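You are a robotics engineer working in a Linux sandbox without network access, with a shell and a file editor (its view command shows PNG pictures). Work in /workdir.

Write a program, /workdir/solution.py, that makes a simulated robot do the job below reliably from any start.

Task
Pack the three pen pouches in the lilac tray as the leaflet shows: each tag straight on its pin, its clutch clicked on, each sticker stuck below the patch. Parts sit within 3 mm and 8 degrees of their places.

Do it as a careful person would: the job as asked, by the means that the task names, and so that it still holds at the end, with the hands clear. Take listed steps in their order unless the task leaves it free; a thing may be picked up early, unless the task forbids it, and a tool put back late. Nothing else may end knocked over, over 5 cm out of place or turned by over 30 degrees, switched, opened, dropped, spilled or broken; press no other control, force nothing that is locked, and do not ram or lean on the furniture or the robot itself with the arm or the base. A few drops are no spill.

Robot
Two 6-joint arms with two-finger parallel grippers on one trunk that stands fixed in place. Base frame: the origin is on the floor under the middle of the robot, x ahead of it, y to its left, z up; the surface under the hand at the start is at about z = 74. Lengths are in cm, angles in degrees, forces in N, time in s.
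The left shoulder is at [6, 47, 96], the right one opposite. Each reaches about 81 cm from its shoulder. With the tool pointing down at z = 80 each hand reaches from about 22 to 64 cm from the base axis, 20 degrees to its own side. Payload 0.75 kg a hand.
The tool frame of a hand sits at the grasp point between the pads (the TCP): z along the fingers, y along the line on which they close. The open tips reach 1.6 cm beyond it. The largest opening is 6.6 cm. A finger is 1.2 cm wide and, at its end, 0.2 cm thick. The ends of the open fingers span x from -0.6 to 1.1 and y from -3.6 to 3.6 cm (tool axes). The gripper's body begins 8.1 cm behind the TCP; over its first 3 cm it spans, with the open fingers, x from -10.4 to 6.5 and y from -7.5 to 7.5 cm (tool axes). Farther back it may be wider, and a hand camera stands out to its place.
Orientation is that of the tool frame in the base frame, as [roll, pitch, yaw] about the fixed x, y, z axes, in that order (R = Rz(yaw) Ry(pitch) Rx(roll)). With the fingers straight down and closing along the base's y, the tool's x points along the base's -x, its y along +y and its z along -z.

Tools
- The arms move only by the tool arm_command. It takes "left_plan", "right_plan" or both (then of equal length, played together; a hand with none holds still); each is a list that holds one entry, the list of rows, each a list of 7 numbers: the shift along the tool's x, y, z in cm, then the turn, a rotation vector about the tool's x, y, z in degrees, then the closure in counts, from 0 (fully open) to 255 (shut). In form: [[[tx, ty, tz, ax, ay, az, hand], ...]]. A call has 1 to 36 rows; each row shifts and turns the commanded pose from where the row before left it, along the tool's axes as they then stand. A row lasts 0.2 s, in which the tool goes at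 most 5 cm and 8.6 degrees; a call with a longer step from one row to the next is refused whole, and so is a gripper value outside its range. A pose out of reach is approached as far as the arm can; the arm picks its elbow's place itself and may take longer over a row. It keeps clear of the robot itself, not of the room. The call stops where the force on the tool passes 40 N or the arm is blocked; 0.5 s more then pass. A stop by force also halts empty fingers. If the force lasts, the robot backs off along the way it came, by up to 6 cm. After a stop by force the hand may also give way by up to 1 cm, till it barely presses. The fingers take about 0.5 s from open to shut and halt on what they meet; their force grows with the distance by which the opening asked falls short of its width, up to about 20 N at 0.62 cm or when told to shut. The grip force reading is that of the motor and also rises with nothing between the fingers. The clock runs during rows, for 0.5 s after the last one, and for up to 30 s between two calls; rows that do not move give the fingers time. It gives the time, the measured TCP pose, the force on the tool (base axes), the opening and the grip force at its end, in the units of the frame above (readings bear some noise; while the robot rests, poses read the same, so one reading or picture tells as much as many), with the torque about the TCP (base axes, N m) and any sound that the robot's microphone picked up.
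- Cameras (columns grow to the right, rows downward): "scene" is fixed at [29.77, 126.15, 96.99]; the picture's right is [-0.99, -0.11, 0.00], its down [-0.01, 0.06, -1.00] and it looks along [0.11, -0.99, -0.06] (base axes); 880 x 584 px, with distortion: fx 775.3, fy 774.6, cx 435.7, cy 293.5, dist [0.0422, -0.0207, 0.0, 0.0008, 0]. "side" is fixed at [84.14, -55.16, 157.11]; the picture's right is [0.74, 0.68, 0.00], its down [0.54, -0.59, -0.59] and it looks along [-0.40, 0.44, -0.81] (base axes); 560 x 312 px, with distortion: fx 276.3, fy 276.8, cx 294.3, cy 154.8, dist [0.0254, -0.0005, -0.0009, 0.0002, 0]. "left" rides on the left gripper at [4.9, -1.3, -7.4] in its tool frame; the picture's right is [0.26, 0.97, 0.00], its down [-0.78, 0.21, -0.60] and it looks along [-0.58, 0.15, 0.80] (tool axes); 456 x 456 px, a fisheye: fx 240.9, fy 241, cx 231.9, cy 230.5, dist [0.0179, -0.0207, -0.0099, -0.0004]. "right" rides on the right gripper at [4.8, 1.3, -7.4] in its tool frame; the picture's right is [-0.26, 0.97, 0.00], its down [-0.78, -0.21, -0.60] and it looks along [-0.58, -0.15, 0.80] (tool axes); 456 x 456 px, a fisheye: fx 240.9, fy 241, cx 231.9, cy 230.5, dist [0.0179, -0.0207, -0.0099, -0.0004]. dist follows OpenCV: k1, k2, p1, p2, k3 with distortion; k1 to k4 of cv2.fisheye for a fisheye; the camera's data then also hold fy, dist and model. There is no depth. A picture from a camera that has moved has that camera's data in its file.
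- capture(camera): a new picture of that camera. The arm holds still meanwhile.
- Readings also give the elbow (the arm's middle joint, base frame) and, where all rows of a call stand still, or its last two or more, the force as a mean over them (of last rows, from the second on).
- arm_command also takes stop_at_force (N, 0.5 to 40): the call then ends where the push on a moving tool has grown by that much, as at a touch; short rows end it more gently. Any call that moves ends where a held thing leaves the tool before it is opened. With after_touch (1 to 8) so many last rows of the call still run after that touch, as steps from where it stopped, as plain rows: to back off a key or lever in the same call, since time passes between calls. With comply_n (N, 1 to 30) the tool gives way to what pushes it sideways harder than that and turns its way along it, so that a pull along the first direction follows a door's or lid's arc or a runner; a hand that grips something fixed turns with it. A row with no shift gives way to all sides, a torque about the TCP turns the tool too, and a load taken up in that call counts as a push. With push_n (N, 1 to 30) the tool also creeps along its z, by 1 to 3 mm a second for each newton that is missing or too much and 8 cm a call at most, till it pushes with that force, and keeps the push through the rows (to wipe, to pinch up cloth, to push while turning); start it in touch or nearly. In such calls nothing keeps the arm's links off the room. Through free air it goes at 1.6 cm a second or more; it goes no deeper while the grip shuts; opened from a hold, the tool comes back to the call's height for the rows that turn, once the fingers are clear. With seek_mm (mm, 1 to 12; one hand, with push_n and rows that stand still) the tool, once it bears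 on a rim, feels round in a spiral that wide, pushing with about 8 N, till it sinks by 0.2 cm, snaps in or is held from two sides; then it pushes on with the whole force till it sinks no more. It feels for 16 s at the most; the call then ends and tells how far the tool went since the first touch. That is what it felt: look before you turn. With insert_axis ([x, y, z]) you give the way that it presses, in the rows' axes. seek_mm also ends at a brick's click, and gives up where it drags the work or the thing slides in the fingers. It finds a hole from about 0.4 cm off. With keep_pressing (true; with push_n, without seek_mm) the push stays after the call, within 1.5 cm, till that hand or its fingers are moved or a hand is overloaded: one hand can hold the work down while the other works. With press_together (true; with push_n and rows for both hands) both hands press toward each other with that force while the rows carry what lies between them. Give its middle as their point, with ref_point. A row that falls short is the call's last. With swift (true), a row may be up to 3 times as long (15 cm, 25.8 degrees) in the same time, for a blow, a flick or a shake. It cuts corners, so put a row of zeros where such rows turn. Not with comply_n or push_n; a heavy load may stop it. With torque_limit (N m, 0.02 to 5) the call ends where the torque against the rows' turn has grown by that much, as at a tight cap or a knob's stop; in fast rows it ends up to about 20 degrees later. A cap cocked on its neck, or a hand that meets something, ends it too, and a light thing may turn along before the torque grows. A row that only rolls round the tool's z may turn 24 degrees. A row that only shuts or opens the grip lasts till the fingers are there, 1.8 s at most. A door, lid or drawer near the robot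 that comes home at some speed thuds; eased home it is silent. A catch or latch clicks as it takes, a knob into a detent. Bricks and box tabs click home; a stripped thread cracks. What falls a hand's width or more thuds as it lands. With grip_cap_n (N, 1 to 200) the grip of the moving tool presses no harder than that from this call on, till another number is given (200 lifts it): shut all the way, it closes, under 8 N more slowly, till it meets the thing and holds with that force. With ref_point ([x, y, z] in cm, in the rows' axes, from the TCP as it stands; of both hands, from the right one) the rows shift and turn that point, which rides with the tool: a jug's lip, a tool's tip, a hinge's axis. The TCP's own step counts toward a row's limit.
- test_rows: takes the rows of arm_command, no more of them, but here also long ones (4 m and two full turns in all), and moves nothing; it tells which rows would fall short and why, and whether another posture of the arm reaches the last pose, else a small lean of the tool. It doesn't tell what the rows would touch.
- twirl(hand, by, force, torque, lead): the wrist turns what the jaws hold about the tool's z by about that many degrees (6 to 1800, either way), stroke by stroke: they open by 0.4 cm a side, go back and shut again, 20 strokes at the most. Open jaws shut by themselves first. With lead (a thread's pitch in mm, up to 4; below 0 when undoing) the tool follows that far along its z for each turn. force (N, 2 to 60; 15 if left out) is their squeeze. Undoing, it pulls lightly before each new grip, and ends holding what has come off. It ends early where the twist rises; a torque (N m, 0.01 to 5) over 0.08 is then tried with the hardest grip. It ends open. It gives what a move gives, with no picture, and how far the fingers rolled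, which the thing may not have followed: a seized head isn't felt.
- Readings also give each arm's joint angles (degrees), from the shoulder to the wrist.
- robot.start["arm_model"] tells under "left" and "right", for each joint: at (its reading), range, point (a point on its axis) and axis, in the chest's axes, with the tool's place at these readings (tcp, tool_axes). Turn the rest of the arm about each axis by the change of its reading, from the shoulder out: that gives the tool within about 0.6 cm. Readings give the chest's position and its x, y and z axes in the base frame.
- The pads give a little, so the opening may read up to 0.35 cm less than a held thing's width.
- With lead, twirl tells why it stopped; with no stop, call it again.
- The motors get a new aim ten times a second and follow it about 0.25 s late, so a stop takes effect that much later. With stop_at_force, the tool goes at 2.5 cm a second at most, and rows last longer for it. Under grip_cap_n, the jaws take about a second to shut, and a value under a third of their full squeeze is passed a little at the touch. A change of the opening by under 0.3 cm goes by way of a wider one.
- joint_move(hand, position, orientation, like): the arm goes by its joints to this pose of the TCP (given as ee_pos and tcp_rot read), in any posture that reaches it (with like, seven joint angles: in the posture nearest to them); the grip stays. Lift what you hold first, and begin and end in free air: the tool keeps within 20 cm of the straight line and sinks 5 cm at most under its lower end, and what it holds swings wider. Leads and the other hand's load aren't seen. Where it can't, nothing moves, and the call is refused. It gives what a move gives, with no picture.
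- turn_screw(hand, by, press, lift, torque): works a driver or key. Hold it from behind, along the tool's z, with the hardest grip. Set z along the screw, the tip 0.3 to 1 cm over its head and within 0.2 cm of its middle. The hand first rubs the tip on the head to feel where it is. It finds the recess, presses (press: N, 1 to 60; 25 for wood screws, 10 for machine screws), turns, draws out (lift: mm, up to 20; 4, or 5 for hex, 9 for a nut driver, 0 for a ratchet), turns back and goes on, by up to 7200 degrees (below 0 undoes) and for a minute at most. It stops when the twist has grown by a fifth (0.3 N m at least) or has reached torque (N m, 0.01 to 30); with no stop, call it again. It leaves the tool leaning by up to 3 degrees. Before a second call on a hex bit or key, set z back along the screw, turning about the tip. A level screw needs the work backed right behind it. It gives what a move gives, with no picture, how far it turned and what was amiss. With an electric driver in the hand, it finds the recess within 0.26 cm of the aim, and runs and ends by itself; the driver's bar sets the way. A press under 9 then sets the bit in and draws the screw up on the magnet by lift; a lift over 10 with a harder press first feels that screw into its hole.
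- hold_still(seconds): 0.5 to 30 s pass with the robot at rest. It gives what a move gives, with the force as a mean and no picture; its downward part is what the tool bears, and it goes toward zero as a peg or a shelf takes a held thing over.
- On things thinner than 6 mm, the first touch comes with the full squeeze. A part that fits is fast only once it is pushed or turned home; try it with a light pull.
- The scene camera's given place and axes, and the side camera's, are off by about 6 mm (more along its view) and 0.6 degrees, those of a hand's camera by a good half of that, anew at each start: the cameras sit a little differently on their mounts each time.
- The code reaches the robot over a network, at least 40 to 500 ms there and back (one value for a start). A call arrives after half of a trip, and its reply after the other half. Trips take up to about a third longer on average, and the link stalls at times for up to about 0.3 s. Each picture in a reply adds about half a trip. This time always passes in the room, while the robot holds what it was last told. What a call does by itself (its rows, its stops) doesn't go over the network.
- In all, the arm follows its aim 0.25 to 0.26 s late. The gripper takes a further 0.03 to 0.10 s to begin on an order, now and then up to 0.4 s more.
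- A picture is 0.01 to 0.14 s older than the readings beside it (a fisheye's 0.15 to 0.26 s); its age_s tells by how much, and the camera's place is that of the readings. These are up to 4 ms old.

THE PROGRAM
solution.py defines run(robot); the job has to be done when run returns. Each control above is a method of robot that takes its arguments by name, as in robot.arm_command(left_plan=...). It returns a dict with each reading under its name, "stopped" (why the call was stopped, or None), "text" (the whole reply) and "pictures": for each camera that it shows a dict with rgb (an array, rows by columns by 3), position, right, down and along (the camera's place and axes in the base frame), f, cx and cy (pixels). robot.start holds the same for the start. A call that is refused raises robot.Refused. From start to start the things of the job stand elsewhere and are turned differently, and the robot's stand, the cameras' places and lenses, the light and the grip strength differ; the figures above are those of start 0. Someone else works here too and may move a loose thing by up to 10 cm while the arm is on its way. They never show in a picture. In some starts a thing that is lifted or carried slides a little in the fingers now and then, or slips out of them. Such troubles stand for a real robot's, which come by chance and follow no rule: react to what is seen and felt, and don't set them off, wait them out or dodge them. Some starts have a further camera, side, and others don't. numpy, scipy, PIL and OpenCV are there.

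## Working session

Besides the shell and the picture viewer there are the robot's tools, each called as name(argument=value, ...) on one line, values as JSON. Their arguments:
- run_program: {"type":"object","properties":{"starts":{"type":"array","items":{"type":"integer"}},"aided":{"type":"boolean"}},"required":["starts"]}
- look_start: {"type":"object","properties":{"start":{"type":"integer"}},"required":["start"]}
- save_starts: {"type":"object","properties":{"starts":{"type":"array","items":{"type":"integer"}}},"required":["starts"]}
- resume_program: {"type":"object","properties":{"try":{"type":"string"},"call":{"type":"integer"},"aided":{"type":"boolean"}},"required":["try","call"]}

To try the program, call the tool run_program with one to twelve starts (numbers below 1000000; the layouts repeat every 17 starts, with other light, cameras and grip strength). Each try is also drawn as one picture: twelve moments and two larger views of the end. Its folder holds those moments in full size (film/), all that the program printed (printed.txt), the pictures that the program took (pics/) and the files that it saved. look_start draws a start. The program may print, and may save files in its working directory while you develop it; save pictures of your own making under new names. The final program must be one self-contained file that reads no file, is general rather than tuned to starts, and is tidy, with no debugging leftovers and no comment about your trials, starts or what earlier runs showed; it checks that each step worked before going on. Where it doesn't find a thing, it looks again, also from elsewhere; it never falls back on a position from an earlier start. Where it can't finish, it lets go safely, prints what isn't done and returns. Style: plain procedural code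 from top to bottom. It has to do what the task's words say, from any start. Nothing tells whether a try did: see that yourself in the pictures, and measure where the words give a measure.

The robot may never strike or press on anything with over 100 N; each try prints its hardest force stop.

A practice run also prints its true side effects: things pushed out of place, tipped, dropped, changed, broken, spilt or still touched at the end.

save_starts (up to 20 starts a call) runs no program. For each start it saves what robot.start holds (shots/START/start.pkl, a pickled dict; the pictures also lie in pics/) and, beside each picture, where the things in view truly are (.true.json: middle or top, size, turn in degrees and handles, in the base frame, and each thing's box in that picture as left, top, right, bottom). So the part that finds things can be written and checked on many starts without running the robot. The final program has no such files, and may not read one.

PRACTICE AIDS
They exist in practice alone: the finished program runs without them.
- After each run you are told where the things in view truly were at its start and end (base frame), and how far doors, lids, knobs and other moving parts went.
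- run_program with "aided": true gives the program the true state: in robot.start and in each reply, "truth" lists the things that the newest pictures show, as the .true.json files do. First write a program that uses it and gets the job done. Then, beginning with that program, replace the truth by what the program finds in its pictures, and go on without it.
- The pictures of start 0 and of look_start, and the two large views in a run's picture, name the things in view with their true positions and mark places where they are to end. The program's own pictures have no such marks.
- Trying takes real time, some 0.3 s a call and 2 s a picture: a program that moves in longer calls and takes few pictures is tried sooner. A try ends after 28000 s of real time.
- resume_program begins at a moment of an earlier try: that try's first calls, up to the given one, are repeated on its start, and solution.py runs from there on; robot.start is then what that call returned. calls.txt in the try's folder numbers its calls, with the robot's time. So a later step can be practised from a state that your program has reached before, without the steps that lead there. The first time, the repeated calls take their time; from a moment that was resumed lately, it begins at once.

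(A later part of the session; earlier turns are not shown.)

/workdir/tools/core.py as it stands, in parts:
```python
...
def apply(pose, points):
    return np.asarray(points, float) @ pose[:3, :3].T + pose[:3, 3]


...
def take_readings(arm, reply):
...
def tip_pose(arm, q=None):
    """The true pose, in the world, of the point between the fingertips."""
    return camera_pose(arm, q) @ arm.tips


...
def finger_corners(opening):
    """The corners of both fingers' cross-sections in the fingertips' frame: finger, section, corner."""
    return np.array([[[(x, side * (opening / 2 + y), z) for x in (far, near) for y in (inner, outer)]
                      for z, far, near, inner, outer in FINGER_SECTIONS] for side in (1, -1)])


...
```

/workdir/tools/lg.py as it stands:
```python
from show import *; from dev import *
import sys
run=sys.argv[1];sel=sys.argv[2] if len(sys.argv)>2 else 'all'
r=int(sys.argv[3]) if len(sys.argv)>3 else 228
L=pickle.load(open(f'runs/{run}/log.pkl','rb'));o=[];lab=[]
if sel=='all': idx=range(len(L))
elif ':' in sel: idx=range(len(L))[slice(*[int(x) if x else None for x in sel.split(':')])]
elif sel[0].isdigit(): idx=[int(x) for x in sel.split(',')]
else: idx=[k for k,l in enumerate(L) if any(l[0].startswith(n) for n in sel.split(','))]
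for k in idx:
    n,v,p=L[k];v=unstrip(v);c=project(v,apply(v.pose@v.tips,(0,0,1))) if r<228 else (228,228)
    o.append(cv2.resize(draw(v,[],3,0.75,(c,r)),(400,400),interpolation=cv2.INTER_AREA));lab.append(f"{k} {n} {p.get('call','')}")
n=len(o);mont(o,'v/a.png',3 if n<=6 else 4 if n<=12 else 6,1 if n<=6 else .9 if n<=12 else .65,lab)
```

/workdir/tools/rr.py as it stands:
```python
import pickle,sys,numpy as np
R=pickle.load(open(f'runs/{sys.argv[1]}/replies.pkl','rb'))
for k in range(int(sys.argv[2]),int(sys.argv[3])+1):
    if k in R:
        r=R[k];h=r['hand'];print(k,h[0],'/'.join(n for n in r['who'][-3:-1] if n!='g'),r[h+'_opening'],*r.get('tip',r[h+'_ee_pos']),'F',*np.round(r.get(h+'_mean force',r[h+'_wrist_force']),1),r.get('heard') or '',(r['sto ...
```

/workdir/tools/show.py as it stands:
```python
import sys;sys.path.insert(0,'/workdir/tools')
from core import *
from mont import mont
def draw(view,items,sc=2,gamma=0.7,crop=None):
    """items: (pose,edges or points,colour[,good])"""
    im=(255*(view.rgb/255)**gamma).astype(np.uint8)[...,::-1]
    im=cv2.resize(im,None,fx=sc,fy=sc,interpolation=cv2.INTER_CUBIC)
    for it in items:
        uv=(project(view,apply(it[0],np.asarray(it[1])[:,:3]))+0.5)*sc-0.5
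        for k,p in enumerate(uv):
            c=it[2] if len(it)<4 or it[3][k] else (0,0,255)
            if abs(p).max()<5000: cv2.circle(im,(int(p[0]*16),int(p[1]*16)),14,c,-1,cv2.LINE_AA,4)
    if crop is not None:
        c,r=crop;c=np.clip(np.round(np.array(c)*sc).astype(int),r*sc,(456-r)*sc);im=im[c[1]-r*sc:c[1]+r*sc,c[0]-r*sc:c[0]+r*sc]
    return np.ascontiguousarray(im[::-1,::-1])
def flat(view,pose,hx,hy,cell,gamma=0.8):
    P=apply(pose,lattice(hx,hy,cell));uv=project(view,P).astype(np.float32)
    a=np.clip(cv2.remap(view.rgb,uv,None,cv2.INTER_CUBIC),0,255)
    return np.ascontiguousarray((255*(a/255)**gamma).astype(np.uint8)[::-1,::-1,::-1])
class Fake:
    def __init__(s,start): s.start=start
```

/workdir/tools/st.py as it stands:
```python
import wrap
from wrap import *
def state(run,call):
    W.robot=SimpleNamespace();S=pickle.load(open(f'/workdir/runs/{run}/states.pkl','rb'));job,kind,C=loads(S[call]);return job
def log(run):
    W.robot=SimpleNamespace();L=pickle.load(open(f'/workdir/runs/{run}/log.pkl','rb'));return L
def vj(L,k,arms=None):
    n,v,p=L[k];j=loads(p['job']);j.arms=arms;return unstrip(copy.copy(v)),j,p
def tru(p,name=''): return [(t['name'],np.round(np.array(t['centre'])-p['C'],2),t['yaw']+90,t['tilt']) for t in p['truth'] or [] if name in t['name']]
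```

```bash
cd /workdir; awk '$1>=194 && $1<=215' runs/053_start205/trace.txt | cut -c1-170; python3 tools/rr.py 053_start205 194 210 | cut -c1-200; echo;  awk '$1>=207 && $1<=224' runs/053_start207/trace.txt | cut -c1-170; python3 tools/rr.py 053_start207 207 222 | cut -c1-200
```

```text
194  patch (-0.12,8.01,2.04 y-0 t0)
194  CHECK v43 tag black True (0.10,-0.02,-0.03 y0 t0) T(4.9,8.0,2.1 y1 t0)
194 MOVE tag right 2 (-7.46,-19.03,-0.21 y0 t0) y52p10 > blue y51p10
196  seen v44 True (-7.39,-19.01,-0.29 y3 t0) T(-7.4,-19.0,-0.3 y3 t0)
198  home True [-0.11  0.01  0.18] 1c drag 3.4
201  reached True [-0.01  0.   -0.04] F 0.2
204  picked (-0.03,-0.04,0.04 y-0 t0) 5.86
205   !!  thud ['travel', 'go', 'follow']
206  held v45 (0.01,0.01,0.07 y1 t5) (5.08,-0.45,5.33 y2 t5) T(5.1,-0.4,5.2 y2 t5)
206  patch False
208  held v46 (0.00,0.00,-0.00 y-0 t0) (4.46,-0.39,6.53 y0 t5) T(4.4,-0.4,6.4 y1 t5)
208  patch False
208  tray False
210  held v47 (0.00,0.00,-0.00 y0 t0) (4.94,-0.17,8.89 y-0 t5) T(4.9,-0.1,8.8 y0 t4)
210  patch False
210  tray (-0.50,-0.15,0.00 y2 t0)
215  home True [ 0.05 -0.07  0.27] 4c drag 3.7
195 r travel/go 6.59 -7.53 -18.79 2.69 F 1.4 1.8 3.8  
197 r travel/go 6.59 -7.49 -19.09 1.74 F -1.6 0.4 3.2  
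198 r home_in 6.59 -7.48 -18.98 0.47 F -2.7 0.4 3.4  
199 r reach_down/sink_to 6.59 -7.42 -18.98 -0.01 F -2.6 0.5 4.0  
200 r reach_down/sink_to 6.59 -7.37 -18.99 -0.53 F -1.4 0.8 3.8  
201 r reach_down/sink_to 6.59 -7.38 -18.98 -0.75 F -1.6 1.0 3.6  
202 r pick 6.18 -7.33 -18.96 -0.75 F -1.7 0.5 3.6  
203 r pick 5.87 -7.31 -18.97 -0.74 F -1.2 0.9 4.0  
204 r rise/go 5.86 -7.5 -18.94 1.31 F 2.8 2.5 -19.3  
205 r travel/go 5.82 5.1 -0.32 4.78 F 2.5 1.7 3.8 thud 
207 r travel/go 5.82 4.47 -0.27 6.0 F -9.5 -6.8 1.4  
209 r travel/go 5.82 4.96 -0.05 8.38 F -6.4 -5.0 1.6  

207  patch (-0.15,0.04,2.02 y0 t0)
207  CHECK v44 tag blue True (0.03,-0.02,-0.02 y3 t0) T(4.8,0.0,2.1 y3 t0)
207 MOVE tag right 2 (-7.40,-19.02,-0.24 y0 t0) y52p10 > red y51p10
209  seen v45 True (-7.48,-19.04,-0.34 y3 t0) T(-7.4,-19.0,-0.3 y3 t0)
211  home True [-0.02 -0.08  0.13] 1c drag 3.3
214  reached True [ 0.03 -0.1  -0.02] F 1.3
217  picked (-0.00,-0.00,0.06 y-0 t0) 5.85
218   !!  thud ['travel', 'go', 'follow']
219  held v46 (0.05,0.06,0.08 y1 t5) (5.27,-8.07,5.74 y2 t4) T(5.3,-8.0,5.6 y3 t4)
219  patch (1.10,-8.42,2.03 y2 t0)
223  home True [0.01 0.01 0.09] 3c drag 3.6
208 r travel/go 6.61 -7.4 -18.87 2.63 F 0.8 1.0 3.2  
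210 r travel/go 6.61 -7.35 -18.84 1.97 F 0.8 2.3 3.9  
211 r home_in 6.61 -7.48 -19.09 0.38 F 0.4 1.3 3.3  
212 r reach_down/sink_to 6.61 -7.42 -19.12 -0.16 F 0.4 1.4 3.8  
213 r reach_down/sink_to 6.61 -7.43 -19.11 -0.57 F -0.2 1.3 4.1  
214 r reach_down/sink_to 6.61 -7.42 -19.11 -0.78 F -0.7 1.3 4.6  
215 r pick 6.14 -7.54 -18.97 -0.81 F -1.0 1.2 4.6  
216 r pick 5.91 -7.46 -19.0 -0.82 F -0.0 2.2 5.2  
217 r rise/go 5.85 -7.82 -19.11 0.8 F 3.0 2.8 -19.1  
218 r travel/go 5.86 5.28 -8.07 5.18 F 1.0 1.6 3.3 thud 
220 r travel/go 5.86 5.84 -8.19 4.47 F 0.3 1.2 1.6  
221 r home_in 5.86 6.11 -8.11 3.55 F 1.1 1.8 3.6  
222 r home_in/sink_to 5.86 6.12 -8.12 3.09 F 0.9 1.5 3.6  
```

```bash
cd /workdir; cat > tools/t44.py <<'E'
import pickle,glob,re,sys,numpy as np
kind=sys.argv[1]
for f in sorted(glob.glob('/workdir/runs/0[45]*/trace.txt')):
    run=f.split('/')[-2]
    try: R=pickle.load(open(f.replace('trace.txt','replies.pkl'),'rb'))
    except Exception: continue
    mv=None
    for l in open(f):
        w=l.split()
        if len(w)>3 and w[1]=='MOVE': mv=w
        if len(w)>2 and w[1]=='picked' and w[2]!='None' and mv and mv[2]==kind:
            n=int(w[0]);r=R.get(n)
            if r is None or 'tip' not in r: continue
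            h=r['hand'];F=r.get(h+'_mean force',r[h+'_wrist_force'])
            print(run,n,h[0],mv[5],mv[8],'tip',R[n-1]['tip'],'open',R[n-1][h+'_opening'],r[h+'_opening'],'F',np.round(F,0),'rose',round(r['tip'][2]-R[n-1]['tip'][2],1),R.get(n+1,{}).get('heard') or '')
E
python3 tools/t44.py tag | cut -c1-150
```

```text
041_start19 180 r (-7.40,-19.02,-0.39 y-178p20 tip [ -7.38 -19.08  -0.78] open 3.96 3.96 F [ 8.  6. -5.] rose 2.7 
041_start19 207 l (-4.75,-4.46,2.08 y-91p30 tip [-4.57 -4.85  1.68] open 4.24 4.24 F [ 1. -0. -6.] rose 2.4 
041_start19 225 r (-0.80,-19.01,-0.27 y-5p-10 tip [ -1.03 -19.15  -1.  ] open 4.15 3.99 F [ 6.  4. -5.] rose 2.7 
041_start19 265 l (-4.72,-4.59,2.04 y-91p30 tip [-5.47 -4.73  1.51] open 4.0 4.0 F [ 0.  1. -5.] rose 2.8 
041_start19 315 r (5.82,-18.99,-0.34 y-1p15 tip [  5.92 -19.29  -1.06] open 4.04 4.02 F [ 2.  2. -6.] rose 2.5 
041_start19 337 r (-7.40,-19.02,-0.30 y-0p35 tip [ -7.1  -19.45  -0.63] open 4.11 4.05 F [ 5.  7. -7.] rose 2.8 
041_start23 204 r (5.84,-19.00,-0.28 y1p10 tip [  5.84 -18.98  -1.04] open 4.14 4.0 F [ 0.  1. -6.] rose 2.8 
041_start23 232 r (-7.38,-19.03,-0.25 y1p5 tip [ -7.32 -19.17  -0.95] open 3.94 3.99 F [-0.  1. -7.] rose 2.6 
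041_start23 257 r (-0.68,-19.00,-0.43 y-5p5 tip [ -0.87 -19.06  -0.8 ] open 3.93 3.93 F [ 2.  2. -6.] rose 3.0 
044_start36 200 r (-0.81,-19.07,-0.32 y46p30 tip [ -0.6  -18.92  -0.56] open 5.81 5.81 F [-0. -0. -6.] rose 3.1 
044_start36 224 l (-5.17,-0.07,2.19 y-13p20 tip [-5.29 -0.33  1.57] open 5.82 5.82 F [ 1. -1. -6.] rose 2.5 
044_start36 260 r (5.78,-19.01,-0.28 y51p40 tip [  6.46 -18.61  -0.69] open 6.0 5.81 F [ 9.  4. -7.] rose 2.5 
044_start36 306 r (-7.43,-19.00,-0.29 y54p25 tip [ -7.25 -18.89  -0.85] open 6.14 5.84 F [-0.  1. -6.] rose 3.0 
044_start39 149 r (5.82,-19.09,-0.21 y53p45 tip [  6.69 -18.59  -0.47] open 5.81 5.81 F [ 7.  5. -8.] rose 2.9 
044_start39 176 r (-0.80,-19.08,-0.32 y46p25 tip [ -0.52 -18.88  -0.62] open 5.83 5.83 F [-1. -1. -6.] rose 3.0 
044_start39 206 r (-7.42,-19.05,-0.23 y53p10 tip [ -7.56 -19.04  -1.02] open 5.99 5.82 F [-1. -1. -6.] rose 2.8 
044_start44 162 r (-0.76,-18.99,-0.32 y46p5 tip [ -0.83 -19.04  -0.83] open 5.83 5.83 F [-1.  0. -7.] rose 2.9 
044_start46 173 r (-0.82,-19.01,-0.17 y43p15 tip [ -0.88 -19.12  -0.63] open 5.83 5.83 F [ 0. -0. -6.] rose 2.9 
044_start46 205 r (5.74,-19.02,-0.20 y50p5 tip [  5.87 -19.    -1.12] open 5.95 5.83 F [ 1.  1. -6.] rose 2.6 
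044_start46 251 r (-7.58,-19.05,-0.28 y54p5 tip [ -7.45 -19.02  -1.07] open 6.01 5.85 F [-0.  0. -6.] rose 2.9 
047_start38 191 r (5.80,-19.02,-0.25 y52p45 tip [  6.31 -18.7   -0.27] open 5.82 5.82 F [ 9.  4. -8.] rose 2.5 
047_start38 218 r (-0.79,-19.01,-0.28 y46p30 tip [ -0.58 -18.88  -0.59] open 5.85 5.85 F [ 0.  2. -5.] rose 2.8 
047_start38 245 r (-7.39,-19.00,-0.22 y52p20 tip [ -7.17 -18.88  -0.5 ] open 5.84 5.84 F [-1. -0. -6.] rose 2.8 
047_start39 140 r (5.78,-19.13,-0.17 y51p45 tip [  6.18 -18.77  -0.33] open 5.83 5.83 F [ 7.  5. -8.] rose 2.8 
047_start39 171 r (-0.82,-19.11,-0.26 y46p25 tip [ -0.49 -18.92  -0.55] open 5.82 5.82 F [-1. -1. -6.] rose 3.0 
047_start39 197 r (-7.42,-19.05,-0.24 y50p10 tip [ -7.5  -19.06  -0.65] open 5.91 5.84 F [-1. -0. -6.] rose 2.7 
047_start61 170 r (-0.61,-18.94,-0.59 y46p5 tip [ -0.78 -19.14  -0.88] open 5.81 5.81 F [ 0. -1. -6.] rose 3.0 
047_start61 197 r (5.82,-18.92,-0.38 y50p5 tip [  5.83 -18.93  -0.85] open 5.87 5.84 F [-2. -1. -6.] rose 2.8 
047_start61 220 r (-7.32,-18.94,-0.50 y51p0 tip [ -7.43 -19.    -0.71] open 5.84 5.85 F [-1. -1. -6.] rose 2.8 
047_start63 185 r (-0.76,-19.01,-0.28 y45p20 tip [ -0.66 -18.96  -0.79] open 5.85 5.85 F [-1.  0. -6.] rose 3.3 
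047_start63 237 r (5.84,-19.02,-0.25 y52p5 tip [  5.83 -19.03  -0.77] open 5.86 5.85 F [ 1.  1. -6.] rose 2.8 
047_start63 264 r (-7.38,-18.97,-0.34 y54p-10 tip [ -7.8  -19.13  -0.48] open 5.82 5.83 F [-0.  1. -6.] rose 2.6 
051_start105 278 r (5.80,-18.98,-0.37 y51p40 tip [  6.1  -18.67  -0.46] open 5.84 5.84 F [ 9.  3. -8.] rose 2.7 
051_start105 300 r (-0.83,-18.99,-0.30 y46p25 tip [ -0.7  -18.92  -0.51] open 5.83 5.83 F [ 3.  1. -6.] rose 3.1 
051_start105 320 r (-7.40,-18.94,-0.49 y55p20 tip [ -7.55 -18.99  -0.77] open 5.9 5.83 F [-0. -2. -6.] rose 2.8 
051_start105 367 r (5.29,-1.79,2.14 y50p30 tip [ 5.69 -1.57  1.81] open 5.81 5.81 F [ 1. -0. -6.] rose 2.3 
051_start113 213 r (-0.84,-19.02,-0.30 y46p20 tip [ -0.7  -18.92  -0.52] open 5.83 5.83 F [ 1.  1. -6.] rose 2.7 
051_start113 237 r (-4.52,-2.93,1.44 y89p46 tip [-4.28 -2.59  1.64] open 5.8 5.8 F [10.  7. -7.] rose 2.5 
051_start113 265 l (-5.19,-0.04,2.14 y-12p30 tip [-5.01 -0.07  1.5 ] open 5.82 5.82 F [ 1. -1. -5.] rose 2.6 
051_start113 292 r (5.77,-19.01,-0.35 y51p35 tip [  6.27 -18.88  -0.52] open 5.82 5.82 F [ 9.  4. -6.] rose 2.6 
051_start113 313 r (-7.41,-18.97,-0.37 y51p30 tip [ -7.14 -18.87  -0.52] open 5.81 5.81 F [ 1.  1. -6.] rose 2.9 
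052_start105 277 r (5.80,-18.98,-0.37 y51p40 tip [  6.15 -18.68  -0.46] open 5.84 5.84 F [ 8.  3. -7.] rose 2.8 
052_start105 299 r (5.55,-4.48,1.08 y86p20 tip [ 5.69 -3.48  0.18] open 5.31 5.31 F [ 2.  1. -6.] rose 2.5 
052_start105 320 r (-7.40,-18.94,-0.49 y55p40 tip [ -6.93 -18.75  -0.31] open 5.82 5.82 F [ 6.  3. -7.] rose 2.9 
052_start105 345 l (4.98,-3.60,2.07 y-55p35 tip [ 5.06 -4.27  2.17] open 5.79 5.79 F [ 11. -11.  -5.] rose 2.5 
052_start105 373 r (-0.83,-18.99,-0.30 y46p25 tip [ -0.56 -18.98  -0.52] open 5.82 5.82 F [ 1. -0. -7.] rose 2.9 
052_start105 418 r (-10.70,-45.00,-2.40 y-129p25 tip [-10.9  -45.29  -2.32] open 5.83 5.83 F [-1. -0. -6.] rose 2.7 
052_start105 443 r (4.27,4.55,2.33 y46p30 tip [4.71 5.25 2.22] open 5.77 5.77 F [ 1.  0. -6.] rose 2.1 
052_start105 505 r (1.05,-4.40,1.01 y89p10 tip [ 1.25 -3.55  0.11] open 5.33 5.33 F [ 3.  2. -5.] rose 2.6 
053_start204 187 r (-0.79,-19.09,-0.45 y50p15 tip [ -0.82 -19.19  -0.61] open 5.84 5.84 F [-1. -1. -6.] rose 2.7 
053_start204 228 r (5.79,-19.13,-0.24 y53p5 tip [  5.69 -19.09  -0.88] open 5.84 5.84 F [  1.   1. -11.] rose 2.8 
053_start204 253 r (-7.44,-19.07,-0.42 y52p10 tip [ -8.04 -19.05  -0.7 ] open 5.9 5.82 F [-0. -1. -6.] rose 2.8 
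053_start205 178 r (-0.83,-19.02,-0.27 y45p20 tip [ -0.6  -19.1   -0.67] open 5.84 5.84 F [-1. -1. -7.] rose 2.8 
053_start205 204 r (-7.46,-19.03,-0.21 y52p10 tip [ -7.31 -18.97  -0.74] open 5.87 5.86 F [  3.   2. -19.] rose 2.0 thud
053_start205 257 r (8.06,-17.82,-0.30 y-63p11 tip [  8.   -17.86  -0.5 ] open 5.83 5.83 F [12.  5. -5.] rose 2.6 
053_start206 283 r (5.73,-19.05,-0.30 y52p45 tip [  6.16 -18.59  -0.44] open 5.82 5.82 F [10.  5. -8.] rose 2.6 
053_start206 310 r (-0.89,-19.01,-0.30 y46p30 tip [ -0.6  -18.77  -0.49] open 5.83 5.83 F [ 0.  0. -6.] rose 2.9 
053_start207 167 r (5.80,-19.02,-0.27 y52p40 tip [  6.14 -18.72  -0.5 ] open 5.83 5.83 F [ 8.  3. -8.] rose 2.6 
053_start207 192 r (-0.81,-19.01,-0.28 y47p25 tip [ -0.58 -18.94  -0.65] open 5.8 5.8 F [ 1.  0. -6.] rose 2.9 
053_start207 217 r (-7.40,-19.02,-0.24 y52p10 tip [ -7.46 -19.    -0.82] open 5.91 5.85 F [  3.   3. -19.] rose 1.6 thud
053_start208 204 r (-0.82,-19.00,-0.30 y47p15 tip [ -0.71 -18.95  -0.77] open 5.85 5.85 F [ 1.  1. -6.] rose 2.7 
053_start208 227 l (-5.23,-0.12,2.07 y-12p30 tip [-4.99 -0.28  1.76] open 5.81 5.81 F [  7. -10.  -5.] rose 2.8 
053_start208 255 r (5.79,-19.00,-0.30 y51p30 tip [  5.98 -18.82  -0.5 ] open 5.82 5.82 F [ 4.  1. -7.] rose 3.0 
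053_start208 287 r (-7.44,-18.97,-0.40 y53p20 tip [ -7.45 -18.94  -0.68] open 5.9 5.85 F [ 2.  1. -6.] rose 2.9 
```

```bash
cd /workdir/tools; cat > t45.py <<'E'
from st import *
import glob
for f in sorted(glob.glob('/workdir/runs/0[45]*/trace.txt')):
    run=f.split('/')[-2]
    if run<'044': continue
    R=pickle.load(open(f.replace('trace.txt','replies.pkl'),'rb'));mv=None
    for l in open(f):
        w=l.split()
        if len(w)>3 and w[1]=='MOVE': mv=w
        if len(w)>2 and w[1]=='seen': sn=w
        if len(w)>2 and w[1]=='picked' and mv and mv[2]=='tag' and abs(float(mv[5].split(',')[1])+19)<.5:
            n=int(w[0]);r=R.get(n)
            if w[2]=='None': print(run,n,'NONE',w);continue
            job=state(run,int(mv[0]));a=job.arms[r['hand']];h=r['hand'];take_readings(a,R[n-1]);T=tip_pose(a)
            c=apply(T,finger_corners(5.93)[:,:2].reshape(2,2,4,3))
            # section of each finger at the rail's top
            ys=[]
            for fi in c:
                pts=[p for p in fi[0] if p[2]<-0.4]
                for a_,b_ in [(fi[0][k],fi[1][k]) for k in range(4)]+[(fi[0][0],fi[0][2])]:
                    if (a_[2]+.4)*(b_[2]+.4)<0: pts.append(a_+(b_-a_)*(-.4-a_[2])/(b_[2]-a_[2]))
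                ys.append([p[1] for p in pts] or [np.nan])
            ys.sort(key=np.mean)
            F=r.get(h+'_mean force',r[h+'_wrist_force'])
            print(run,n,mv[5][:5],sn[5],f'yaw {np.arctan2(-T[0,1],T[1,1])/DEG:.1f} p {np.arctan2(-T[2,0],-T[2,2])/DEG:.0f} low {c[:,0,:,2].min():.2f} free {min(ys[1])-max(ys[0]):.2f}','open',R[n-2][h+'_opening'],R[n-1][h+'_opening'],r[h+'_opening'],'Fz',round(F[2]))
E
python3 t45.py | sort -k13,13n | cut -c1-150
```

```text
044_start36 200 (-0.8 y-4 yaw 47.6 p 29 low -0.80 free 3.23 open 5.88 5.81 5.81 Fz -6
044_start36 260 (5.78 y2 yaw 52.7 p 40 low -1.02 free 2.44 open 6.4 6.0 5.81 Fz -7
044_start36 292 NONE ['292', 'picked', 'None', '6.58']
044_start36 306 (-7.4 y3 yaw 53.1 p 25 low -1.12 free 2.53 open 6.28 6.14 5.84 Fz -6
044_start39 149 (5.82 y2 yaw 53.6 p 45 low -0.83 free 2.68 open 5.87 5.81 5.81 Fz -8
044_start39 176 (-0.8 y-4 yaw 47.6 p 25 low -0.84 free 3.12 open 5.88 5.83 5.83 Fz -6
044_start39 206 (-7.4 y3 yaw 52.9 p 10 low -1.13 free 2.57 open 6.27 5.99 5.82 Fz -6
044_start44 162 (-0.7 y-4 yaw 47.9 p 5 low -0.89 free 3.10 open 5.87 5.83 5.83 Fz -7
044_start46 173 (-0.8 y-4 yaw 47.6 p 15 low -0.76 free 3.17 open 5.89 5.83 5.83 Fz -6
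044_start46 205 (5.74 y2 yaw 52.5 p 5 low -1.20 free 2.58 open 6.03 5.95 5.83 Fz -6
044_start46 236 NONE ['236', 'picked', 'None', '6.59']
044_start46 251 (-7.5 y3 yaw 52.8 p 5 low -1.14 free 2.57 open 6.2 6.01 5.85 Fz -6
047_start38 191 (5.80 y2 yaw 53.0 p 46 low -0.63 free 3.12 open 5.85 5.82 5.82 Fz -8
047_start38 218 (-0.7 y-4 yaw 47.3 p 30 low -0.84 free 3.19 open 5.88 5.85 5.85 Fz -5
047_start38 245 (-7.3 y3 yaw 54.2 p 20 low -0.68 free 2.72 open 5.94 5.84 5.84 Fz -6
047_start39 140 (5.78 y2 yaw 53.5 p 45 low -0.69 free 2.97 open 5.88 5.83 5.83 Fz -8
047_start39 171 (-0.8 y-4 yaw 47.2 p 25 low -0.77 free 3.26 open 5.87 5.82 5.82 Fz -6
047_start39 197 (-7.4 y3 yaw 52.7 p 10 low -0.77 free 2.71 open 6.06 5.91 5.84 Fz -6
047_start61 170 (-0.6 y-4 yaw 47.1 p 5 low -0.94 free 3.16 open 5.87 5.81 5.81 Fz -6
047_start61 197 (5.82 y2 yaw 52.4 p 5 low -0.93 free 2.67 open 5.92 5.87 5.84 Fz -6
047_start61 220 (-7.3 y3 yaw 52.5 p 0 low -0.72 free 2.70 open 5.97 5.84 5.85 Fz -6
047_start63 185 (-0.7 y-4 yaw 47.5 p 19 low -0.96 free 3.10 open 5.87 5.85 5.85 Fz -6
047_start63 225 NONE ['225', 'picked', 'None', '6.6']
047_start63 237 (5.84 y2 yaw 52.6 p 5 low -0.83 free 2.69 open 5.99 5.86 5.85 Fz -6
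047_start63 264 (-7.3 y3 yaw 53.7 p -10 low -0.59 free 2.75 open 6.11 5.82 5.83 Fz -6
051_start105 278 (5.80 y2 yaw 53.6 p 39 low -0.78 free 2.81 open 5.85 5.84 5.84 Fz -8
051_start105 300 (-0.8 y-4 yaw 47.1 p 24 low -0.73 free 3.35 open 5.86 5.83 5.83 Fz -6
051_start105 320 (-7.4 y3 yaw 52.1 p 20 low -1.00 free 2.69 open 6.13 5.9 5.83 Fz -6
051_start113 213 (-0.8 y-4 yaw 47.5 p 20 low -0.68 free 3.30 open 5.87 5.83 5.83 Fz -6
051_start113 292 (5.77 y2 yaw 53.6 p 34 low -0.80 free 2.73 open 5.88 5.82 5.82 Fz -6
051_start113 313 (-7.4 y3 yaw 53.9 p 29 low -0.77 free 2.73 open 5.86 5.81 5.81 Fz -6
052_start105 277 (5.80 y2 yaw 53.2 p 40 low -0.78 free 2.84 open 5.88 5.84 5.84 Fz -7
052_start105 320 (-7.4 y3 yaw 53.6 p 40 low -0.66 free 3.06 open 5.88 5.82 5.82 Fz -7
052_start105 373 (-0.8 y-4 yaw 47.3 p 24 low -0.73 free 3.33 open 5.86 5.82 5.82 Fz -7
053_start204 187 (-0.7 y-4 yaw 47.7 p 15 low -0.74 free 3.17 open 5.87 5.84 5.84 Fz -6
053_start204 228 (5.79 y2 yaw 52.1 p 5 low -0.95 free 2.69 open 6.0 5.84 5.84 Fz -11
053_start204 253 (-7.4 y2 yaw 52.0 p 10 low -0.81 free 2.76 open 6.1 5.9 5.82 Fz -6
053_start205 178 (-0.8 y-4 yaw 47.7 p 20 low -0.84 free 3.12 open 5.85 5.84 5.84 Fz -7
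053_start205 204 (-7.4 y3 yaw 52.5 p 10 low -0.85 free 2.70 open 6.18 5.87 5.86 Fz -19
053_start205 244 NONE ['244', 'picked', 'None', '6.57']
053_start206 283 (5.73 y2 yaw 53.9 p 45 low -0.80 free 2.72 open 5.85 5.82 5.82 Fz -8
053_start206 310 (-0.8 y-4 yaw 47.8 p 30 low -0.74 free 3.34 open 5.85 5.83 5.83 Fz -6
053_start207 167 (5.80 y2 yaw 53.8 p 40 low -0.82 free 2.70 open 5.93 5.83 5.83 Fz -8
053_start207 192 (-0.8 y-4 yaw 46.9 p 24 low -0.85 free 3.17 open 5.86 5.8 5.8 Fz -6
053_start207 217 (-7.4 y3 yaw 52.3 p 10 low -0.94 free 2.69 open 6.14 5.91 5.85 Fz -19
053_start208 204 (-0.8 y-4 yaw 47.7 p 14 low -0.91 free 3.13 open 5.86 5.85 5.85 Fz -6
053_start208 255 (5.79 y2 yaw 53.7 p 29 low -0.76 free 2.77 open 5.86 5.82 5.82 Fz -7
053_start208 287 (-7.4 y3 yaw 52.2 p 20 low -0.93 free 2.73 open 6.15 5.9 5.85 Fz -6
```

```bash
cd /workdir; for k in pouch clutch sticker; do echo $k; python3 tools/t44.py $k | sed 's/.*F \[/ /; s/\].*//' | awk '{print $3}' | sort -n | uniq -c | tr '\n' ' '; echo; done; python3 tools/lg.py 053_start205 44,45,46,47,48,52,56,60,64
```

```text
pouch
      1 -9.       2 -8.      36 -7.      43 -6.       2 -5. 
clutch
     13 -7.      48 -6.       3 -5. 
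sticker
     13 -7.      78 -6.       5 -5. 
```

View /workdir/v/a.png

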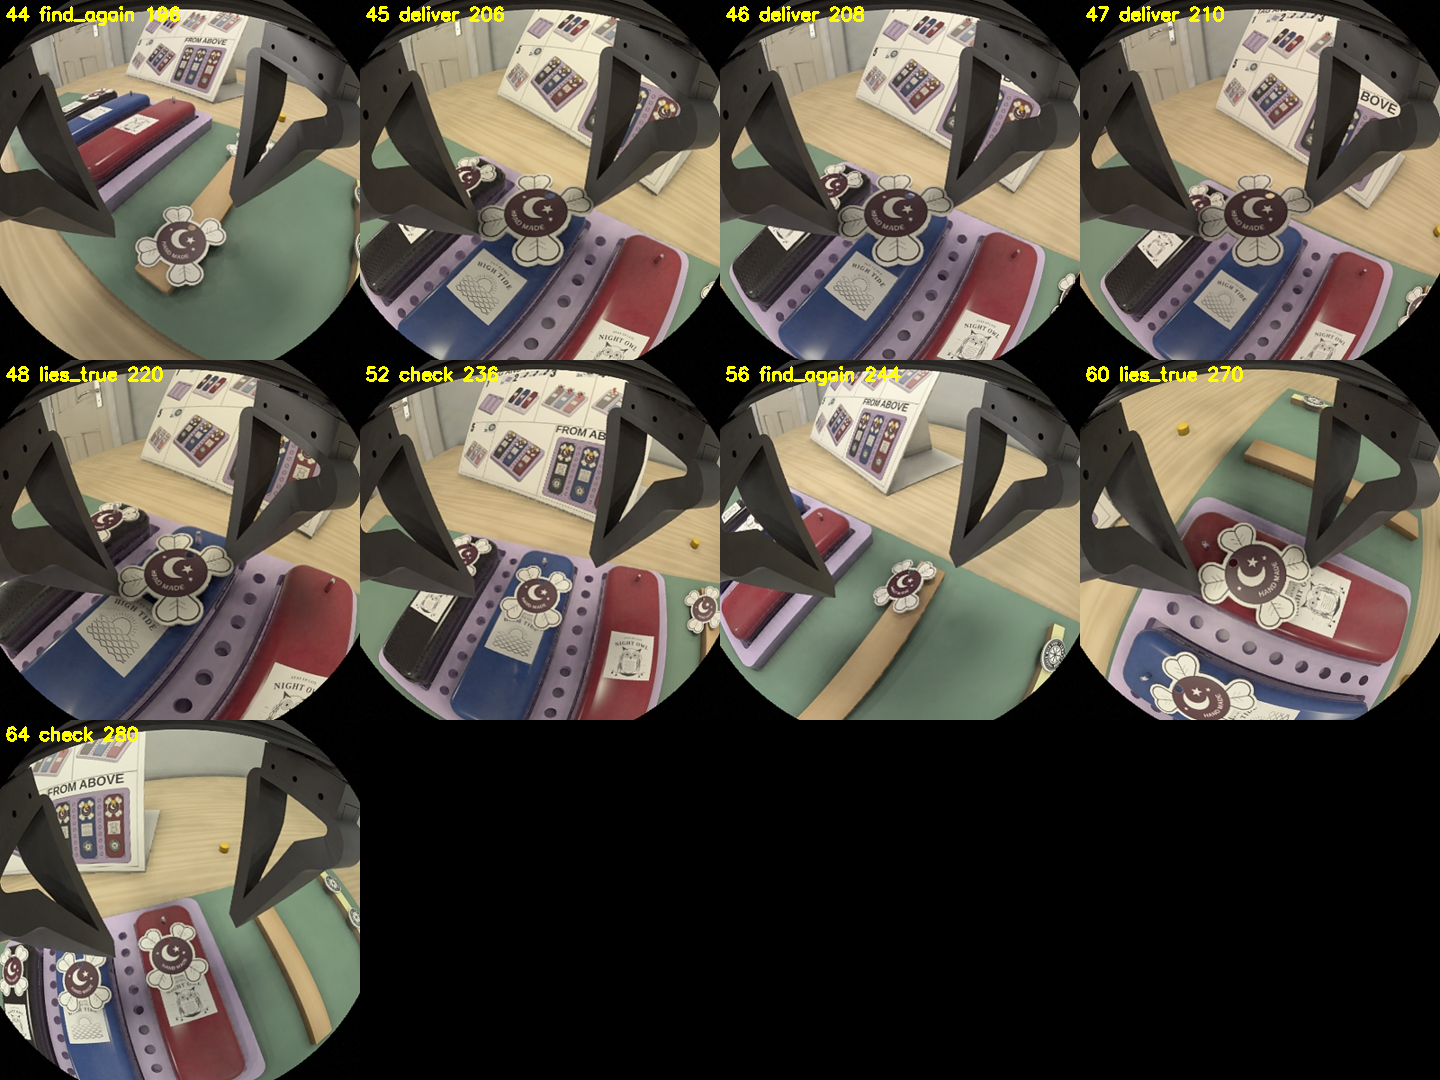

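```bash
cd /workdir; awk '$1>=205 && $1<=335' runs/053_start205/trace.txt | cut -c1-170 | grep -v "home True"
```

```text
205   !!  thud ['travel', 'go', 'follow']
206  held v45 (0.01,0.01,0.07 y1 t5) (5.08,-0.45,5.33 y2 t5) T(5.1,-0.4,5.2 y2 t5)
206  patch False
208  held v46 (0.00,0.00,-0.00 y-0 t0) (4.46,-0.39,6.53 y0 t5) T(4.4,-0.4,6.4 y1 t5)
208  patch False
208  tray False
210  held v47 (0.00,0.00,-0.00 y0 t0) (4.94,-0.17,8.89 y-0 t5) T(4.9,-0.1,8.8 y0 t4)
210  patch False
210  tray (-0.50,-0.15,0.00 y2 t0)
220  held v48 (-0.00,-0.00,-0.01 y0 t0) (4.53,-0.22,2.66 y2 t0) T(4.5,-0.2,2.6 y2 t1)
220  lowered False [ 0.21 -0.13  0.59] [0.47 1.18 4.24]
223  held v49 (-0.00,-0.00,-0.00 y0 t0) (4.58,-0.34,8.50 y2 t0) T(4.6,-0.3,8.4 y2 t0)
223  patch False
223  tray (-0.50,-0.15,0.02 y2 t0)
230  held v50 (-0.00,0.00,-0.01 y0 t0) (4.35,-0.14,2.63 y1 t0) T(4.3,-0.1,2.6 y1 t1)
230  lowered True [ 0.03 -0.07  0.53] [0.28 1.   4.27]
234  patch False
236  patch False
238  patch False
240  patch False
240  CHECK v54 tag blue True (-0.02,-0.06,-0.04 y-1 t0) T(4.3,-0.2,2.1 y1 t0)
240 MOVE tag right 2 (5.78,-19.03,-0.21 y-1 t0) y50p5 > red y54p5
244  FORGET tag
244  seen v56 False (5.78,-19.03,-0.21 y-1 t0) T(8.1,-17.8,-0.4 y4 t29)
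244  picked None 6.57
244 MOVE tag right 4 (8.06,-17.82,-0.30 y-7 t29) y-63p11 > red y-49p-15
246  seen v57 True (8.02,-17.78,-0.30 y4 t29) T(8.1,-17.8,-0.4 y4 t29)
254  reached True [ 0.01 -0.01  0.29] F 3.5
257  picked (-0.06,0.08,-0.16 y-0 t0) 5.83
259  held v58 (0.01,-0.04,-0.02 y0 t0) (6.55,-8.00,4.42 y3 t1) T(6.6,-8.0,4.3 y3 t1)
259  patch False
261  held v59 (0.00,-0.00,-0.00 y-0 t0) (6.87,-9.99,6.30 y3 t0) T(6.9,-10.0,6.2 y3 t1)
261  patch False
261  tray (-0.57,-0.12,0.01 y2 t0)
270  held v60 (0.00,-0.00,-0.00 y-0 t0) (4.90,-7.90,2.38 y3 t0) T(5.0,-7.9,2.3 y3 t1)
270  lowered True [0.07 0.03 0.31] [1.46 1.24 3.36]
274  patch False
276  patch False
278  patch False
280  patch False
280  CHECK v64 tag red True (0.20,0.08,-0.03 y-1 t0) T(5.0,-7.8,2.1 y2 t0)
280 MOVE review none
280 MOVE clutch right 1 (-14.62,-4.37,-1.80 y15 t0) y15p20 > black y47p20
283  seen v65 True (-14.62,-4.50,-1.85 y-0 t0) T(-14.6,-4.5,-1.9 y94 t0)
289  reached True [ 0.01 -0.08  0.  ] F -0.0
291  picked (0.02,0.00,0.03 y0 t0) 1.41
293  held v66 (0.19,-0.01,-0.20 y0 t0) (3.04,6.17,4.24 y47 t1) T(2.9,6.1,4.4 y124 t1)
293  patch False
295  held v67 (-0.04,0.00,0.05 y-0 t0) (3.34,6.32,7.41 y47 t0) T(3.3,6.3,7.5 y124 t0)
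295  patch False
295  tray (-0.40,-0.13,-0.01 y3 t0)
314  lowered False [ 0.38  0.19 -0.12] [-6.9  -5.3  13.67]
317  held v68 (-0.02,-0.01,0.02 y0 t0) (3.38,6.15,7.38 y48 t0) T(3.3,6.1,7.4 y124 t1)
317  patch False
317  tray (-0.35,-0.07,-0.01 y3 t0)
333  lowered False [ 0.5   0.19 -0.11] [-11.03  -9.41  13.53]
```

```bash
cd /workdir; awk '$1<=90' runs/053_start209/trace.txt | cut -c1-200; python3 tools/rr.py 053_start209 1 40 | cut -c1-160; python3 tools/lg.py 053_start209 0:20
```

```text
18   !! stopped in row 8 (right hand): the force on the tool passed its limit at 40 None ['travel', 'go', 'follow']
20   !! stopped in row 7 (right hand): the arm was blocked; the commanded pose is n None ['travel', 'go', 'follow']
22   !! stopped in row 8 (right hand): the arm was blocked; the commanded pose is n None ['travel', 'go', 'follow']
23 cal right 8 [-0.4  0.1  0.2  2.7 -2.5  0.1  0.2 -0.2 -0. ] True
24   !! stopped in row 8 (right hand): the arm was blocked; the commanded pose is n None ['travel', 'go', 'follow']
40 cal left 8 [ 0.  -0.3 -0.   0.   2.5  1.4  0.1  0.2 -0.1] True
57   !! stopped in row 9 (right hand): the arm was blocked (hand on the other arm); None ['travel', 'go', 'follow']
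59   !! stopped in row 3 (right hand): the force on the tool passed its limit at 40 None ['travel', 'go', 'follow']
61   !! stopped in row 6 (right hand): the arm was blocked (hand on the other arm); None ['travel', 'go', 'follow']
63   !! stopped in row 6 (right hand): the arm was blocked (hand on the other arm); None ['travel', 'go', 'follow']
64 search t(6,-19) blue(-1,17) c(-16,-9) t(-2,-19) t(-8,-20)
65   !! stopped in row 4 (right hand): the force on the tool passed its limit at 40 None ['travel', 'go', 'follow']
81   !! stopped in row 5 (right hand): the arm was blocked (hand on the other arm); None ['travel', 'go', 'follow']
83   !! stopped in row 6 (right hand): the arm was blocked (hand on the other arm); None ['travel', 'go', 'follow']
85   !! stopped in row 3 (right hand): the force on the tool passed its limit at 40 None ['travel', 'go', 'follow']
87   !! stopped in row 4 (right hand): the force on the tool passed its limit at 40 None ['travel', 'go', 'follow']
88 search blue(-1,17)
88 MOVE pouch left 0 (-1.46,17.41,2.32 y0 t0) y0p10 > blue y-0p10
89   !! stopped in row 4 (right hand): the force on the tool passed its limit at 40 None ['travel', 'go', 'follow']
1 l travel/go 6.58 -17.6 58.94 22.3 F 6.2 -1.0 2.5  
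2 r travel/go 6.63 -7.04 -2.43 17.38 F 4.8 6.9 -1.1  
4 r travel/go 6.63 -3.93 -1.58 11.27 F -1.6 -2.9 -1.7  
6 r travel/go 6.63 -2.03 -10.8 11.11 F 7.9 6.1 -4.0  
8 r travel/go 6.63 -9.6 -5.02 11.18 F 1.4 5.4 -2.1  
10 r travel/go 6.63 -4.17 1.9 10.59 F 3.1 7.4 -2.2  
12 r travel/go 6.63 2.69 -7.13 10.78 F 5.1 4.3 -3.9  
14 r travel/go 6.63 -3.23 -6.66 11.57 F 6.7 6.7 -4.1  
16 r travel/go 6.63 -3.38 0.78 11.95 F -2.9 -4.4 1.5  
18 r travel/go 6.63 -3.63 0.75 15.31 F 7.4 16.1 7.2  stopped in row 8 (right hand): the force on the tool passed 
20 r travel/go 6.63 -2.83 0.12 15.39 F 1.2 2.9 11.8  stopped in row 7 (right hand): the arm was blocked; the comm
22 r travel/go 6.63 -2.45 -0.15 13.45 F 0.2 0.9 0.4  stopped in row 8 (right hand): the arm was blocked; the comm
24 r travel/go 6.63 -1.7 0.08 13.76 F -0.7 -3.6 12.9  stopped in row 8 (right hand): the arm was blocked; the comm
25 l travel/go 6.58 2.69 13.95 15.57 F -6.1 16.1 0.8  
27 l travel/go 6.55 -2.43 9.63 11.52 F 2.9 1.1 3.5  
29 l travel/go 6.6 -9.86 10.89 10.67 F 6.2 -8.1 -2.2  
31 l travel/go 6.51 -5.0 5.97 14.83 F -5.4 14.0 -0.3  
33 l travel/go 6.51 -5.17 5.84 14.67 F -5.3 14.5 0.3  
35 l travel/go 6.5 -5.11 5.84 14.66 F -4.9 13.2 -0.1  
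37 l travel/go 6.5 -5.09 5.82 14.68 F -5.3 13.5 -0.6  
39 l travel/go 6.5 -5.06 5.8 14.69 F -5.5 12.9 0.0  
```

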